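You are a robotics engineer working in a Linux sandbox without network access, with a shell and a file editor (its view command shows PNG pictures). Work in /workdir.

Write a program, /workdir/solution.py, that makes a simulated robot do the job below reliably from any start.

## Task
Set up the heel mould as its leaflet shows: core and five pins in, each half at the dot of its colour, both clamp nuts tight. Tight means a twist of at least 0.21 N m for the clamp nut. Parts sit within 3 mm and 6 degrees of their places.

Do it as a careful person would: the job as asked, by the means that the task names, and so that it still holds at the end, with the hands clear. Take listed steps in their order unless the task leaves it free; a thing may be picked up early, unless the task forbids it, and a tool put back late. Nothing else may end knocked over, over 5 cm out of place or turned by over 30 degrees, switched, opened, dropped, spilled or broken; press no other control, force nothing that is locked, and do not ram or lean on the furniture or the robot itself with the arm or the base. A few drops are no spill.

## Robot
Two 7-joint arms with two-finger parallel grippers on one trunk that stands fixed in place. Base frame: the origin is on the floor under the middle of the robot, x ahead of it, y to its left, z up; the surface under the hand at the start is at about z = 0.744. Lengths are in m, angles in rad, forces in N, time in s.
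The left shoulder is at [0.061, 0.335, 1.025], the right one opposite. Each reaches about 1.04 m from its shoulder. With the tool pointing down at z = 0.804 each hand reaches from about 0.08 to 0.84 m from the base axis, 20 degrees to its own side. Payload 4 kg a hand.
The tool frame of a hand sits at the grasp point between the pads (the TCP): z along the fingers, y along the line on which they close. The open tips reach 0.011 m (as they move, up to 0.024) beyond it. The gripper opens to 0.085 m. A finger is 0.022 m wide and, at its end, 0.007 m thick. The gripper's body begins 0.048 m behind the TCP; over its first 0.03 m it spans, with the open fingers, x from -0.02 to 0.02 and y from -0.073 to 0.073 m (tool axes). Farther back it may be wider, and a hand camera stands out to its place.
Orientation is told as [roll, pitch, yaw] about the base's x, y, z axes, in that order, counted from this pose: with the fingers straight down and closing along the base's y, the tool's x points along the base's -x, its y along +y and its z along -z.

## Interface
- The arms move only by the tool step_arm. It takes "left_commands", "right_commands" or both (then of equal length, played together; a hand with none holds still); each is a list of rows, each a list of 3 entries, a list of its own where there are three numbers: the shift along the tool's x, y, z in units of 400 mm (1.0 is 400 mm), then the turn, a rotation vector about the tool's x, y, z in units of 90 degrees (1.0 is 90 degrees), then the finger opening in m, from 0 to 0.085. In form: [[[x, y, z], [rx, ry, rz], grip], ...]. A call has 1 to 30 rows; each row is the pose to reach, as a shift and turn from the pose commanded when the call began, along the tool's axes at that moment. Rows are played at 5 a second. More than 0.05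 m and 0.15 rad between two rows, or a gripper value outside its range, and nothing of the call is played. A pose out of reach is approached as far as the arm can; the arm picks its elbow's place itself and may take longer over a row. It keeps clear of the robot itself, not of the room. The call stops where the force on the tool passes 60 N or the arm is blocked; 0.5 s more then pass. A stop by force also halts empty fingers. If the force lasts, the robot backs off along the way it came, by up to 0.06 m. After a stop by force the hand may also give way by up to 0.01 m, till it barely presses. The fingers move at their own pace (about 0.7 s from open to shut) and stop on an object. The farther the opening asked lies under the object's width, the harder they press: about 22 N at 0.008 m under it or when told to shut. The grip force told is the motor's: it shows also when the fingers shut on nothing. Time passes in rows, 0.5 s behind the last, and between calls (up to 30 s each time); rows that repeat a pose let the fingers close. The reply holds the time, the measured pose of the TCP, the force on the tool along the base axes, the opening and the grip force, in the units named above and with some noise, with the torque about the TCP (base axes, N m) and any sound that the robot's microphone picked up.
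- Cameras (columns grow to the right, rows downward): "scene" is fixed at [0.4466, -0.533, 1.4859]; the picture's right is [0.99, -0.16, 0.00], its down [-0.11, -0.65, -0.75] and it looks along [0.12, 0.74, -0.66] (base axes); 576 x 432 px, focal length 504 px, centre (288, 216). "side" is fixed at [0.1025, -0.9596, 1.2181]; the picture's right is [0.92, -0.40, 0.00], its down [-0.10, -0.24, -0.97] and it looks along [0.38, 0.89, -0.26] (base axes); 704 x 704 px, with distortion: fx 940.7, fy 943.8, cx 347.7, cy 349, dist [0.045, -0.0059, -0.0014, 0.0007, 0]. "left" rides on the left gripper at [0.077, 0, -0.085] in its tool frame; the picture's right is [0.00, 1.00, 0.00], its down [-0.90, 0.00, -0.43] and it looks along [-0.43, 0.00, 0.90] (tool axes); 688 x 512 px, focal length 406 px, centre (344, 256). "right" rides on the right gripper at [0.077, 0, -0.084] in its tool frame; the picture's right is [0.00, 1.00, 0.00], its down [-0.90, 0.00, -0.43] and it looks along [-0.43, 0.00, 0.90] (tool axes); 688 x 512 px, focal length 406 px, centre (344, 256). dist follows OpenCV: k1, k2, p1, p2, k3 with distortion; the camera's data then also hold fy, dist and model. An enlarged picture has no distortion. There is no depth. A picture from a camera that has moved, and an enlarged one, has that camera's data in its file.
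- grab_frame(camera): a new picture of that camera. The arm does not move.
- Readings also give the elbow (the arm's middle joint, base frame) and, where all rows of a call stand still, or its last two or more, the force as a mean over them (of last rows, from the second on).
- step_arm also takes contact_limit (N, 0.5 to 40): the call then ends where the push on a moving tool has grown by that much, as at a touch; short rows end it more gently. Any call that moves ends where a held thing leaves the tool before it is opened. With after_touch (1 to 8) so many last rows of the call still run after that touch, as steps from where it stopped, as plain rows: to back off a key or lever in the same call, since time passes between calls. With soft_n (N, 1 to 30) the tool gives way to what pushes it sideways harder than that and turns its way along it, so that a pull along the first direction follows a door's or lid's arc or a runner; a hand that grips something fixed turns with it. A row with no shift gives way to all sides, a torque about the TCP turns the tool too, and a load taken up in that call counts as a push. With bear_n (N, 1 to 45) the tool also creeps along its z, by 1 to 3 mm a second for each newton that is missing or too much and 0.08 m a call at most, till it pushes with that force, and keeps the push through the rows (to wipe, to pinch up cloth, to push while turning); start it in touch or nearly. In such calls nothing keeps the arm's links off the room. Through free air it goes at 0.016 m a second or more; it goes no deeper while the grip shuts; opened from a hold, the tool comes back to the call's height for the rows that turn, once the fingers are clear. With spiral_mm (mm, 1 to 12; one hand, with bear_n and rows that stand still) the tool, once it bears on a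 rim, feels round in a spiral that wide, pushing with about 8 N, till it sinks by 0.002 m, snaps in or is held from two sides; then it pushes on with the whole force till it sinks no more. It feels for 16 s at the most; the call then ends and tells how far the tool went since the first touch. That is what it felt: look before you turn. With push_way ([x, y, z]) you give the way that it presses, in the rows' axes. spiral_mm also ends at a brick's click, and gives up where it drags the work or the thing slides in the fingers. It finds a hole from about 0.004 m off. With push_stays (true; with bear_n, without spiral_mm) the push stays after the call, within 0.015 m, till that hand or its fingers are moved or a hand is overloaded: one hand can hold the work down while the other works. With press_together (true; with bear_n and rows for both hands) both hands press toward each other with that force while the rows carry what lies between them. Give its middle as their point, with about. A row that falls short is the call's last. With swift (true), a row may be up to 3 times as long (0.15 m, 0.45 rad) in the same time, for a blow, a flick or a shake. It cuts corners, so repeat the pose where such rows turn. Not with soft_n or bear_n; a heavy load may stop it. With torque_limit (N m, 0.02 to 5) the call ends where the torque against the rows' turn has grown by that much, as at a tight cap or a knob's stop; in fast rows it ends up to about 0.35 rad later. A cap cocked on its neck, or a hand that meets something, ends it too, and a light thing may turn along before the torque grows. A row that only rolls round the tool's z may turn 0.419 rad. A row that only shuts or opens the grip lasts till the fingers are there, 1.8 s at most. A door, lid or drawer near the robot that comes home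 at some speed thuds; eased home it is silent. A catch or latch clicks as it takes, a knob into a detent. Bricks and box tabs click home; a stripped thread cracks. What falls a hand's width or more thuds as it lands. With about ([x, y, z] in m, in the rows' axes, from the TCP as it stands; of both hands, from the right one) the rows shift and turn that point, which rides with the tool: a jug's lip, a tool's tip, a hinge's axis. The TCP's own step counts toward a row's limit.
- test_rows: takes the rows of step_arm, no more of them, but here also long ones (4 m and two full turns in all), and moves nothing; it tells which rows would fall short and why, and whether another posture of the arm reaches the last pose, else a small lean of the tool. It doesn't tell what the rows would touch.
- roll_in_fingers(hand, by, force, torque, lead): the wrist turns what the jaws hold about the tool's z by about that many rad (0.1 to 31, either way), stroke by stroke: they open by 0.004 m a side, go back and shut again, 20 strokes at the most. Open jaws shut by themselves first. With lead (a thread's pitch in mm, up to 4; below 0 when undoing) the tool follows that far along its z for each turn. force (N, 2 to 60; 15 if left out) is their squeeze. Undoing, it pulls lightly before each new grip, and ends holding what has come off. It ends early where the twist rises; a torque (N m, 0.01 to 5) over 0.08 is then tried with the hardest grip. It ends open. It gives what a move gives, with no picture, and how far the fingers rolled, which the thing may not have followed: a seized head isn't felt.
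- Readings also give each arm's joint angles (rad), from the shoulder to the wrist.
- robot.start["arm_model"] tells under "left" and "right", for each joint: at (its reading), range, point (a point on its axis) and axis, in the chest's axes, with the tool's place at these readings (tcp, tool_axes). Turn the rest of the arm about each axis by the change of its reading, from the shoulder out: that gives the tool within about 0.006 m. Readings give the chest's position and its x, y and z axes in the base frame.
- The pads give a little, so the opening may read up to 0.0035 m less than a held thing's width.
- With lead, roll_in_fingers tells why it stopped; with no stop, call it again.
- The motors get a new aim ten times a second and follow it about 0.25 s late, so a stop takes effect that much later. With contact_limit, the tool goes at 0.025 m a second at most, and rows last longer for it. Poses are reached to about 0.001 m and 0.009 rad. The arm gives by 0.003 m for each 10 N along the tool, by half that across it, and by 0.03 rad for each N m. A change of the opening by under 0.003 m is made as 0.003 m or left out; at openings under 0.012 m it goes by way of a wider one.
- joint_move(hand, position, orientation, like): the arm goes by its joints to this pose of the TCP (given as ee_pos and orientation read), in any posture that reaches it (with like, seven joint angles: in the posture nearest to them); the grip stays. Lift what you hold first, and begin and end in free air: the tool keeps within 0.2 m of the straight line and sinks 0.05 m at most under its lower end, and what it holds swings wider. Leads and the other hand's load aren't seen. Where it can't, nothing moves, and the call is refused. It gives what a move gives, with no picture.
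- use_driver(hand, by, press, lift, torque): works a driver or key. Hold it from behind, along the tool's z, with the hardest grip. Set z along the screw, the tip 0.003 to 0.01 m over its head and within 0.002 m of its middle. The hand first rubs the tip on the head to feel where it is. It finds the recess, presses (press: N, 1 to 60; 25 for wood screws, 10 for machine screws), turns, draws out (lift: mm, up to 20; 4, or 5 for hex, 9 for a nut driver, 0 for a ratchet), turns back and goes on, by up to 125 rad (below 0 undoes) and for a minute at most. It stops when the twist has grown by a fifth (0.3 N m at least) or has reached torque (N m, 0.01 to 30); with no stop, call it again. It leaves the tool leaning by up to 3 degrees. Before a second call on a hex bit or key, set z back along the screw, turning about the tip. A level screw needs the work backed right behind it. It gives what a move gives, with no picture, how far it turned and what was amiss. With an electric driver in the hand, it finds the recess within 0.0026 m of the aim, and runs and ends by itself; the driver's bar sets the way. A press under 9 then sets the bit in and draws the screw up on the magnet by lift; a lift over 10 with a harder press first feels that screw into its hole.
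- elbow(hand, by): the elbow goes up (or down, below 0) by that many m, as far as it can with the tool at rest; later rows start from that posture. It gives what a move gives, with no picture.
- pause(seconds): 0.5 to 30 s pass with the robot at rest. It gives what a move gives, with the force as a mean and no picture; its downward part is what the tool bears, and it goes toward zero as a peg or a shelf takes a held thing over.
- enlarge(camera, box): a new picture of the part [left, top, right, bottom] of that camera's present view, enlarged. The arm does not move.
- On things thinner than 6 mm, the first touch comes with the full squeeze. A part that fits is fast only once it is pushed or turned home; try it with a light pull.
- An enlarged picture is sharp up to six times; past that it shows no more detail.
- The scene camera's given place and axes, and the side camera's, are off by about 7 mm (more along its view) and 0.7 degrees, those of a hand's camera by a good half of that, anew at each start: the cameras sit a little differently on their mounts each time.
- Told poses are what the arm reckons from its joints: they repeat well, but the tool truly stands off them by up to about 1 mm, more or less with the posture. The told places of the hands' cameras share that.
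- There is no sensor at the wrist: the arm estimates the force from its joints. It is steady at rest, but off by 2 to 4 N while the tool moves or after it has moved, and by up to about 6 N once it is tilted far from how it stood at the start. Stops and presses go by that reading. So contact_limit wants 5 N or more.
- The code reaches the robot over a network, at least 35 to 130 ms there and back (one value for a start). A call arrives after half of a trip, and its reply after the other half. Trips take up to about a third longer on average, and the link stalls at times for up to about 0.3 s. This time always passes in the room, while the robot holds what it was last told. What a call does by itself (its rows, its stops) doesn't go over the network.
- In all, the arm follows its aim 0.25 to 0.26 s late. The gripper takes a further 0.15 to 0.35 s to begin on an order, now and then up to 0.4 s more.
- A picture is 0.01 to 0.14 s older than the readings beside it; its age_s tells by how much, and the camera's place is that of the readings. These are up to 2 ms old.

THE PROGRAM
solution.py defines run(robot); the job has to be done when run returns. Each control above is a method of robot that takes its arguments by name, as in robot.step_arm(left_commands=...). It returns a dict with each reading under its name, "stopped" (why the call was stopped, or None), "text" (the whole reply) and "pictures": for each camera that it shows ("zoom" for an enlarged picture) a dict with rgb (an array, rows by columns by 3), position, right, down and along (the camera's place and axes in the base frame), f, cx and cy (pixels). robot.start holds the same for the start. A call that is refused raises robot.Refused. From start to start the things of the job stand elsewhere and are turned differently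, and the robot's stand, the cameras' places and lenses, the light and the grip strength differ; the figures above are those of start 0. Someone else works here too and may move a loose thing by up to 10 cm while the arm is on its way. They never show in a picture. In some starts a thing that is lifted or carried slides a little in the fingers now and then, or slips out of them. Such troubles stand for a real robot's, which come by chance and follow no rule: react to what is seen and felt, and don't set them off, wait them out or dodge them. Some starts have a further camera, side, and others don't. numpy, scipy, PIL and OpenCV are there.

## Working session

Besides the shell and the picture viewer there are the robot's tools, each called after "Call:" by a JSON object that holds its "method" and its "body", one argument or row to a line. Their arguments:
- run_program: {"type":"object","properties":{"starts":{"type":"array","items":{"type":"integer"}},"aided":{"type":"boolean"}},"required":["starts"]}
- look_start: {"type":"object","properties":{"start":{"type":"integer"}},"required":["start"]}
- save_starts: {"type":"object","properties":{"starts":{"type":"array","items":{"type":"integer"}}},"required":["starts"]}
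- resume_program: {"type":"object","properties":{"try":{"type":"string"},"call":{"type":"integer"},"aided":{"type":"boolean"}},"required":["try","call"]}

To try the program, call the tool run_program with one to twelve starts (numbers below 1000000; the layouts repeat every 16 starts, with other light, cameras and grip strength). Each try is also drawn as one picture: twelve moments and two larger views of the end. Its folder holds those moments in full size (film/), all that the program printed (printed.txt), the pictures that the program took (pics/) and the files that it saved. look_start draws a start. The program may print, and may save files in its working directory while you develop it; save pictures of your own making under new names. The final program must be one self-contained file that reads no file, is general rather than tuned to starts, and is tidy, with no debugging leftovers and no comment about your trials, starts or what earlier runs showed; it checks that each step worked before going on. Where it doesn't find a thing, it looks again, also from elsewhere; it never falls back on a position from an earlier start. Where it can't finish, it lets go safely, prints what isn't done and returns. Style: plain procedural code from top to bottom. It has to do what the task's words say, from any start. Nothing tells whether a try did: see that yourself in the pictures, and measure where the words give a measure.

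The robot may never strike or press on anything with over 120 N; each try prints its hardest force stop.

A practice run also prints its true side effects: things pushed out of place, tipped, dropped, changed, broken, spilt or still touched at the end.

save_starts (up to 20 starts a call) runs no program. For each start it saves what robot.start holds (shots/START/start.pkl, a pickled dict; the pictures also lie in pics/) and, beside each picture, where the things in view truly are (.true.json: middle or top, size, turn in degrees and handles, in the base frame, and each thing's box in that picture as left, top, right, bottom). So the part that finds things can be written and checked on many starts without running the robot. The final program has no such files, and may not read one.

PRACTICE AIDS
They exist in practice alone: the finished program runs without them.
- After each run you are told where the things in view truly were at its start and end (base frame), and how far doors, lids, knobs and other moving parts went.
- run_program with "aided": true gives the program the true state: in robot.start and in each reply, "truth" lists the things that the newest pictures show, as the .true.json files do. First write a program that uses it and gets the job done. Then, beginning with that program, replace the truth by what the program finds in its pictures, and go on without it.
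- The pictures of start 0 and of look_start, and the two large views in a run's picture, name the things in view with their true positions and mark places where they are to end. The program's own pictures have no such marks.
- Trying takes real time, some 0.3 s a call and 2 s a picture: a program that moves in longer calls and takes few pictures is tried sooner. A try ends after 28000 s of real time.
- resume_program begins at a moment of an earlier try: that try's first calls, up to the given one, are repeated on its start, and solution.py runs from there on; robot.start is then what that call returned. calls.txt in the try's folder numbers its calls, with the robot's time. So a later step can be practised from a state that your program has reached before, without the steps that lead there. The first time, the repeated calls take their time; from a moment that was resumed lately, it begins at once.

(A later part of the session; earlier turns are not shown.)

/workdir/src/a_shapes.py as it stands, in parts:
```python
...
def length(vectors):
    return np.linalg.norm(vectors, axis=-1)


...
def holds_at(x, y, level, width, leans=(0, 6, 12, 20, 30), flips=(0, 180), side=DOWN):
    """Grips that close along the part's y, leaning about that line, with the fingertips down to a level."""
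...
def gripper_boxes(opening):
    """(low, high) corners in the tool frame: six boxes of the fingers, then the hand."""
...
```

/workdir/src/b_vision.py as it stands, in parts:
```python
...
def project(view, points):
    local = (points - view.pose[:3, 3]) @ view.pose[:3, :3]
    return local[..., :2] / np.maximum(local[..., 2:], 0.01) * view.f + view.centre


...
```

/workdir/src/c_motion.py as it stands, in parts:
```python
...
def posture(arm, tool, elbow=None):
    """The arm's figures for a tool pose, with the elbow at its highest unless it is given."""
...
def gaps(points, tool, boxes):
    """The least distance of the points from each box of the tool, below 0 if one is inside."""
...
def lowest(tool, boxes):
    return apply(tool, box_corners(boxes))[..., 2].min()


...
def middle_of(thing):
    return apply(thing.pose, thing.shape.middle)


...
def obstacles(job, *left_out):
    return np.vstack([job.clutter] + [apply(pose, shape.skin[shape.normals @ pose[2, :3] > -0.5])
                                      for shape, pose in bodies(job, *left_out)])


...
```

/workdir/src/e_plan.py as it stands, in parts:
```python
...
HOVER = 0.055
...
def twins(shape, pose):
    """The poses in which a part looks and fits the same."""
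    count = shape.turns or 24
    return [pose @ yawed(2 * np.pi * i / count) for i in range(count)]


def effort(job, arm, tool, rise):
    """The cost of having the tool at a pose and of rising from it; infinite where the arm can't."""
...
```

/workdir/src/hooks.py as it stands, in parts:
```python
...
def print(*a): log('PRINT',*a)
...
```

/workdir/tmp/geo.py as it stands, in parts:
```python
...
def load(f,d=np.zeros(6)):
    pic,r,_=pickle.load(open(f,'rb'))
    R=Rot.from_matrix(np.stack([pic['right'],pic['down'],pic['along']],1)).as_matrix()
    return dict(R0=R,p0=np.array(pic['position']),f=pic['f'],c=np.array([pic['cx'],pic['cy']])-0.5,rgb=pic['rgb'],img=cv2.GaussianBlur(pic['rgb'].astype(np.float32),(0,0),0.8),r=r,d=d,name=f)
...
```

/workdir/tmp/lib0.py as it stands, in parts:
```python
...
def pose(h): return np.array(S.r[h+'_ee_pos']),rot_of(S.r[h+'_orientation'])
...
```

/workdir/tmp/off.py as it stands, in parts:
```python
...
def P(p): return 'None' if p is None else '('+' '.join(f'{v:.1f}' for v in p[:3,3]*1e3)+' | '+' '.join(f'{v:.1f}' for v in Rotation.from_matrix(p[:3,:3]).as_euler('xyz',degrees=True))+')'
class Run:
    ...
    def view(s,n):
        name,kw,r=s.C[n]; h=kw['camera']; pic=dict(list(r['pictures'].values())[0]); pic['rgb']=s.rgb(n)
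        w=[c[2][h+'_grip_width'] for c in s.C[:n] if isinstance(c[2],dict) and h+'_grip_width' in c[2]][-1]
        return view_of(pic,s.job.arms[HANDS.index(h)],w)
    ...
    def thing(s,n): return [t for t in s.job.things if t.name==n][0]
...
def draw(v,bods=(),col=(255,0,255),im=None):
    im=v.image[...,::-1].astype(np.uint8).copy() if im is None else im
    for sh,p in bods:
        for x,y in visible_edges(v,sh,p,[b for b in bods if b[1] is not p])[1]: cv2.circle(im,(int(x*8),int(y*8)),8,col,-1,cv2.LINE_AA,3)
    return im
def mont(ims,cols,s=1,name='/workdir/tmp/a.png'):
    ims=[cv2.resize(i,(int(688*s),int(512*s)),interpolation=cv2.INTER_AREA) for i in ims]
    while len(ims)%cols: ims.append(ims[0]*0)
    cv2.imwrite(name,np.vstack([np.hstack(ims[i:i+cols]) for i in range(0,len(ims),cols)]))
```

View /workdir/tmp/a.png

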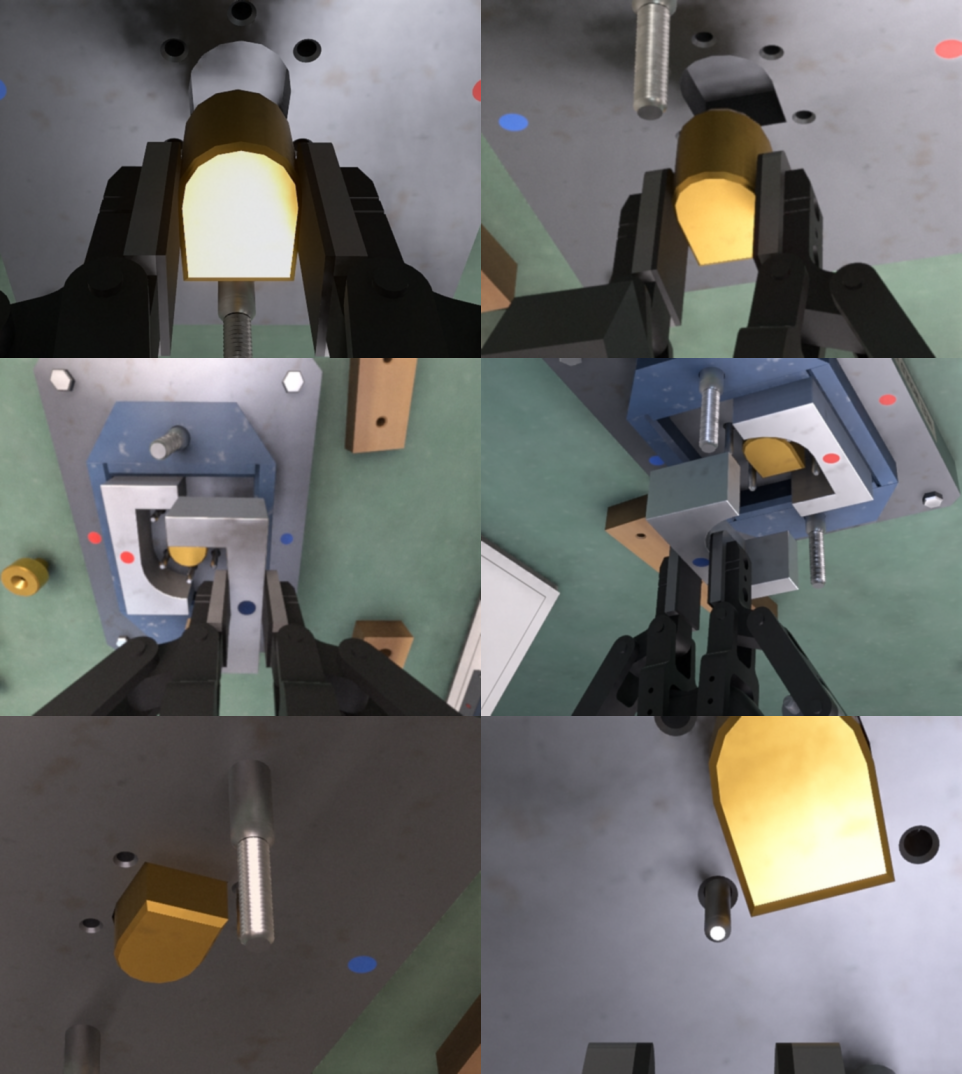

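```bash
cd /workdir && python3 - <<'E'
import pickle,numpy as np,glob
np.set_printoptions(precision=2,suppress=True,linewidth=200)
for k in range(32):
    s=pickle.load(open(f'shots/{k}/start.pkl','rb'))
    if k<16: S=globals().setdefault('S',{}); S[k]=s
    d=max(abs(np.subtract(s[h+'_joint angles'],S[k%16][h+'_joint angles'])).max() for h in('left','right'))
    if k<16 or d>0.3: print(k,*[f"{np.array(s[h+'_ee_pos'])} {np.array(s[h+'_joint angles'])}" for h in('left','right')])
J={'left':[],'right':[]}
for d in glob.glob('runs/01[35]_*'):
    if d.endswith('t6'): continue
    for n,kw,r in pickle.load(open(d+'/calls.pkl','rb')):
        for h in J:
            if h+'_joint angles' in r: J[h].append(r[h+'_joint angles'])
for h in J: print(h,np.min(J[h],0),np.max(J[h],0))
E
```

```text
0 [0.5  0.4  1.05] [ 0.23  0.36  0.57  1.47 -0.19  1.38 -2.79] [ 0.45 -0.1   1.12] [ 0.28  0.36 -0.4   1.22  0.14  1.59  2.49]
1 [0.44 0.13 1.06] [ 0.02  0.37 -0.68  1.45  0.23  1.4   2.44] [ 0.47 -0.28  1.02] [-0.67  0.59 -1.32  1.6   0.58  1.4   2.44]
2 [0.37 0.04 1.06] [ 0.68  0.29 -0.09  1.48  0.02  1.37  2.38] [ 0.47 -0.28  1.05] [-0.69  0.61 -1.4   1.52  0.6   1.51  2.42]
3 [0.46 0.29 1.02] [-0.68  0.49 -1.19  1.62  0.46  1.35  2.58] [ 0.45 -0.09  1.09] [ 0.31  0.37 -0.35  1.28  0.13  1.52  2.49]
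4 [0.41 0.21 1.08] [-0.61  0.47 -1.44  1.55  0.46  1.53  2.31] [ 0.5  -0.2   1.02] [-0.28  0.55 -0.94  1.42  0.44  1.39  2.48]
5 [0.44 0.12 1.09] [ 0.14  0.34 -0.53  1.34  0.17  1.5   2.49] [ 0.47 -0.27  1.04] [-0.65  0.55 -1.28  1.54  0.53  1.45  2.49]
6 [0.39 0.24 1.12] [ 2.23 -0.46  1.41  1.56  0.46  1.66  2.34] [ 0.44 -0.13  1.08] [ 0.01  0.35 -0.67  1.41  0.21  1.46  2.47]
7 [0.42 0.18 1.07] [-0.12  0.27 -0.68  1.52  0.17  1.41  2.57] [ 0.47 -0.27  1.08] [-0.63  0.53 -1.3   1.44  0.51  1.55  2.5 ]
8 [0.44 0.12 1.07] [ 0.16  0.36 -0.51  1.38  0.17  1.45  2.48] [ 0.5  -0.32  1.04] [-0.68  0.57 -1.2   1.48  0.53  1.45  2.62]
9 [0.41 0.2  1.1 ] [-0.19  0.2  -0.67  1.5   0.13  1.48  2.66] [ 0.44 -0.14  1.04] [-0.    0.36 -0.67  1.5   0.23  1.36  2.45]
10 [0.43 0.16 1.08] [-0.07  0.3  -0.68  1.46  0.19  1.45  2.53] [ 0.49 -0.24  1.03] [-0.47  0.55 -1.13  1.49  0.5   1.42  2.47]
11 [0.43 0.15 1.12] [ 0.05  0.29 -0.56  1.33  0.15  1.56  2.55] [ 0.48 -0.25  1.04] [-0.53  0.54 -1.17  1.48  0.5   1.45  2.49]
12 [0.43 0.16 1.06] [-0.1   0.32 -0.73  1.51  0.21  1.39  2.5 ] [ 0.4  -0.23  1.12] [-0.7   0.39 -1.46  1.47  0.39  1.62  2.42]
13 [0.54 0.07 1.05] [ 0.25  0.63 -0.51  1.05  0.29  1.53  2.46] [ 0.45 -0.3   1.09] [-0.8   0.48 -1.37  1.48  0.47  1.56  2.59]
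14 [0.46 0.28 1.1 ] [-0.24  0.26 -0.48  1.42  0.12  1.5   2.91] [ 0.45 -0.09  1.07] [ 0.28  0.38 -0.4   1.34  0.15  1.45  2.47]
15 [0.42 0.18 1.1 ] [-0.39  0.39 -1.17  1.44  0.36  1.54  2.38] [ 0.42 -0.18  1.12] [-0.09  0.24 -0.63  1.4   0.14  1.55  2.61]
16 [0.46 0.28 1.06] [-0.4   0.31 -0.7   1.51  0.2   1.4   2.83] [ 0.37 -0.05  1.09] [ 0.62  0.27 -0.15  1.41  0.04  1.47  2.37]
18 [0.45 0.07 1.04] [ 0.36  0.42 -0.33  1.37  0.13  1.37  2.45] [ 0.42 -0.35  1.1 ] [ 2.   -0.56  1.41  1.6   0.55  1.63  2.56]
19 [0.49 0.39 1.02] [ 0.59  0.48  1.13  1.58 -0.45  1.36 -2.55] [ 0.44 -0.13  1.05] [-0.01  0.37 -0.71  1.47  0.24  1.39  2.44]
20 [0.52 0.17 1.03] [-0.12  0.55 -0.8   1.32  0.39  1.43  2.48] [ 0.41 -0.2   1.12] [-0.41  0.28 -1.02  1.45  0.23  1.55  2.54]
21 [0.5  0.22 1.05] [-0.28  0.45 -0.81  1.41  0.33  1.41  2.61] [ 0.49 -0.24  1.02] [-0.49  0.58 -1.15  1.52  0.53  1.39  2.44]
22 [0.49 0.37 1.03] [ 0.32  0.35  0.6   1.55 -0.2   1.31 -2.84] [ 0.53 -0.12  1.01] [ 0.09  0.59 -0.59  1.27  0.32  1.37  2.48]
26 [0.53 0.13 1.02] [ 0.05  0.56 -0.61  1.28  0.32  1.39  2.5 ] [ 0.46 -0.29  1.03] [-0.77  0.68 -1.52  1.61  0.68  1.51  2.36]
28 [0.52 0.15 1.02] [-0.03  0.55 -0.69  1.32  0.35  1.39  2.5 ] [ 0.51 -0.2   1.03] [-0.28  0.56 -0.95  1.41  0.45  1.4   2.47]
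29 [0.46 0.06 1.11] [ 0.53  0.41 -0.11  1.14  0.04  1.6   2.52] [ 0.46 -0.29  1.05] [-0.76  0.61 -1.45  1.55  0.61  1.52  2.43]
30 [0.46 0.29 1.06] [-0.63  0.41 -1.08  1.51  0.37  1.44  2.67] [ 0.52 -0.14  1.01] [ 0.    0.57 -0.66  1.32  0.34  1.36  2.49]
31 [0.51 0.2  1.05] [-0.14  0.46 -0.69  1.34  0.29  1.44  2.61] [ 0.49 -0.24  1.06] [-0.46  0.53 -1.12  1.42  0.47  1.48  2.5 ]
left [-0.7   0.17 -1.44  0.21 -0.58  0.38 -2.53] [1.03 1.36 0.72 1.95 0.91 1.9  2.88]
right [-0.78 -0.04 -1.32  0.28 -0.67  0.36 -3.  ] [1.04 1.25 0.81 2.23 0.96 1.89 2.62]
```

```bash
cd /workdir && python3 - <<'E'
import json,glob,numpy as np
T={}
for k in range(32):
    d={}
    for f in glob.glob(f'shots/{k}/pics/*.true.json'):
        for t in json.load(open(f))['things']:
            if not any(np.allclose(t['centre'],u['centre'],atol=0.003) for u in d.setdefault(t['name'],[])): d[t['name']].append(t)
    T[k]=d
names=['pocket core','chase frame','red dot mould half','blue dot mould half','top plate','sprue bush','clamp nut']
def reach(c): return min(np.hypot(c[0]-.061,c[1]-s*.335) for s in(1,-1))
for n in names+['core pin']: print(n,np.round(sorted([reach(t['centre']) for k in range(16) for t in T[k].get(n,[])])[::-1][:6],3),round(min(reach(t['centre']) for k in T for t in T[k].get(n,[])),3))
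for k in range(16):
    print(k,[ (n[:5],round(float(np.linalg.norm(np.subtract(T[k][n][0]['centre'],T[k+16][n][0]['centre'])[:2])),3)) for n in names[:6] if n in T[k] and n in T[k+16] and np.linalg.norm(np.subtract(T[k][n][0]['centre'],T[k+16][n][0]['centre'])[:2])>0.002],[(t['centre'][:2],t['tilt'],t['yaw']) for j in(k,k+16) for t in T[j].get('sprue bush',[]) if t['tilt']])
E
```

```text
pocket core [0.608 0.535 0.516 0.508 0.502 0.502] 0.337
chase frame [0.721 0.674 0.66  0.636 0.622 0.602] 0.433
red dot mould half [0.627 0.608 0.602 0.6   0.589 0.569] 0.324
blue dot mould half [0.771 0.746 0.725 0.718 0.704 0.7  ] 0.557
top plate [0.697 0.683 0.643 0.634 0.601 0.588] 0.417
sprue bush [0.79  0.736 0.736 0.714 0.682 0.678] 0.428
clamp nut [0.587 0.546 0.531 0.52  0.52  0.513] 0.341
core pin [0.776 0.773 0.773 0.772 0.769 0.766] 0.665
0 [] [([0.725, 0.198], 61, 99.0), ([0.725, 0.198], 61, 99.0)]
1 [] []
2 [] [([0.546, -0.15], 61, 25.0), ([0.545, -0.15], 61, 25.0)]
3 [] []
4 [] []
5 [('pocke', 0.142), ('chase', 0.141), ('red d', 0.142), ('blue ', 0.142), ('top p', 0.142), ('sprue', 0.141)] []
6 [] []
7 [] [([0.461, -0.026], 180, 129.0), ([0.461, -0.026], 180, 129.0)]
8 [] []
9 [] []
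10 [] []
11 [('pocke', 0.071), ('chase', 0.071), ('red d', 0.071), ('blue ', 0.071), ('top p', 0.07), ('sprue', 0.071)] []
12 [] []
13 [] []
14 [] [([0.712, -0.042], 180, -77.0), ([0.712, -0.042], 180, -77.0)]
15 [] []
```

```bash
cd /workdir && export OMP_NUM_THREADS=1 OPENBLAS_NUM_THREADS=1; python3 - <<'E'
exec(open('/workdir/tmp/off.py').read())
r=Run(8,0); job=r.job; t=r.thing('sprue bush'); print(P(t.pose),'axis',t.pose[:3,2],'base',P(job.base.pose),'rack',P(r.thing('pin rack').pose))
pts=obstacles(job,t)
for arm in job.arms:
  for lean in (0,20,30,45,61,75,90,120,135):
    best=[]
    for h in holds_at(0,0,15,26,(lean,),(0,)):
        for tw in twins(t.shape,t.pose):
            tool=tw@h.tool; e=effort(job,arm,tool,HOVER)
            if abs(tool[2,1])<.1 and tool[2,2]<0: b=gripper_boxes(0.035); best.append((round(e,1),round(np.degrees(np.arccos(-tool[2,2]))),round(posture(arm,tool).span,3),(gaps(pts,tool,b)*1e3).round(0),round((lowest(tool,b[:6])-job.floor)*1e3,1)))
    if best: print(arm.hand,lean,*min(best,key=lambda x:x[:2]))
c=middle_of(t); n=min(r.zooms,key=lambda n:length(project(r.view(n),c)-(344,256)))
v=r.view(n); f=max(k for k in r.frames if k<n); mont([draw(v,[(t.shape,t.pose)]),draw(r.view(f))],2,0.8)
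E
```

```text
(713.7 198.8 749.1 | 0.0 61.0 1.2) axis [0.874 0.018 0.485] base (637.6 100.3 766.6 | -0.0 -0.0 -85.2) rack (778.0 139.1 744.6 | -0.0 -0.0 92.8)
left 0 inf 61 0.972 [  1.   6.   0.   2.   5.  -0.   6. -38.  20.  20.  -5.   3.] 2.8
left 20 inf 41 0.9 [  5.   8.   9.   5.   8.   8.  20. -23.  20.  20.  -0.  20.] 2.5
left 30 inf 31 0.855 [ 7. 10. 13.  8. 11. 13. 20. 20. 20. 20. 16. 20.] 4.8
left 45 inf 16 0.78 [11. 14. 20. 12. 15. 20. 20. 20. 20. 20. 20. 20.] 10.2
left 61 0.2 0 0.692 [13. 16. 20. 13. 16. 20. 20. 20. 20. 20. 20. 20.] 16.3
left 75 0.9 14 0.613 [12. 16. 20. 12. 15. 20. 20. 20. 20. 20. 20. 20.] 16.2
left 90 inf 29 0.531 [15. 19. 15. 13. 15. 15. 20. 20. 13. 20. 20. 20.] 16.2
left 120 3.1 59 0.417 [  9.  13.   3.   4.   7.   3. -15.   7. -14. -13.  20.  12.] 15.9
left 135 3.9 74 0.408 [  6.  13.  -1.  -1.   2.  -1. -20.  -1. -10. -10.  13.  -4.] 15.7
right 0 inf 61 1.103 [  1.   6.   0.   2.   5.  -0.   6. -38.  20.  20.  -5.   3.] 2.8
right 20 inf 41 1.039 [  5.   8.   9.   5.   8.   8.  20. -23.  20.  20.  -0.  20.] 2.5
right 30 inf 31 1.0 [ 7. 10. 13.  8. 11. 13. 20. 20. 20. 20. 16. 20.] 4.8
right 45 inf 16 0.935 [11. 14. 20. 12. 15. 20. 20. 20. 20. 20. 20. 20.] 10.2
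right 61 inf 0 0.861 [13. 16. 20. 13. 16. 20. 20. 20. 20. 20. 20. 20.] 16.3
right 75 inf 14 0.798 [12. 15. 20. 12. 16. 20. 20. 20. 20. 20. 20. 20.] 16.2
right 90 inf 29 0.736 [15. 19. 15. 13. 15. 15. 20. 20. 13. 20. 20. 20.] 16.2
right 120 3.1 59 0.655 [  9.  13.   3.   4.   7.   3. -15.   7. -14. -13.  20.  12.] 15.9
right 135 3.9 74 0.649 [  6.  13.  -1.  -1.   2.  -1. -20.  -1. -10. -10.  13.  -4.] 15.7
```

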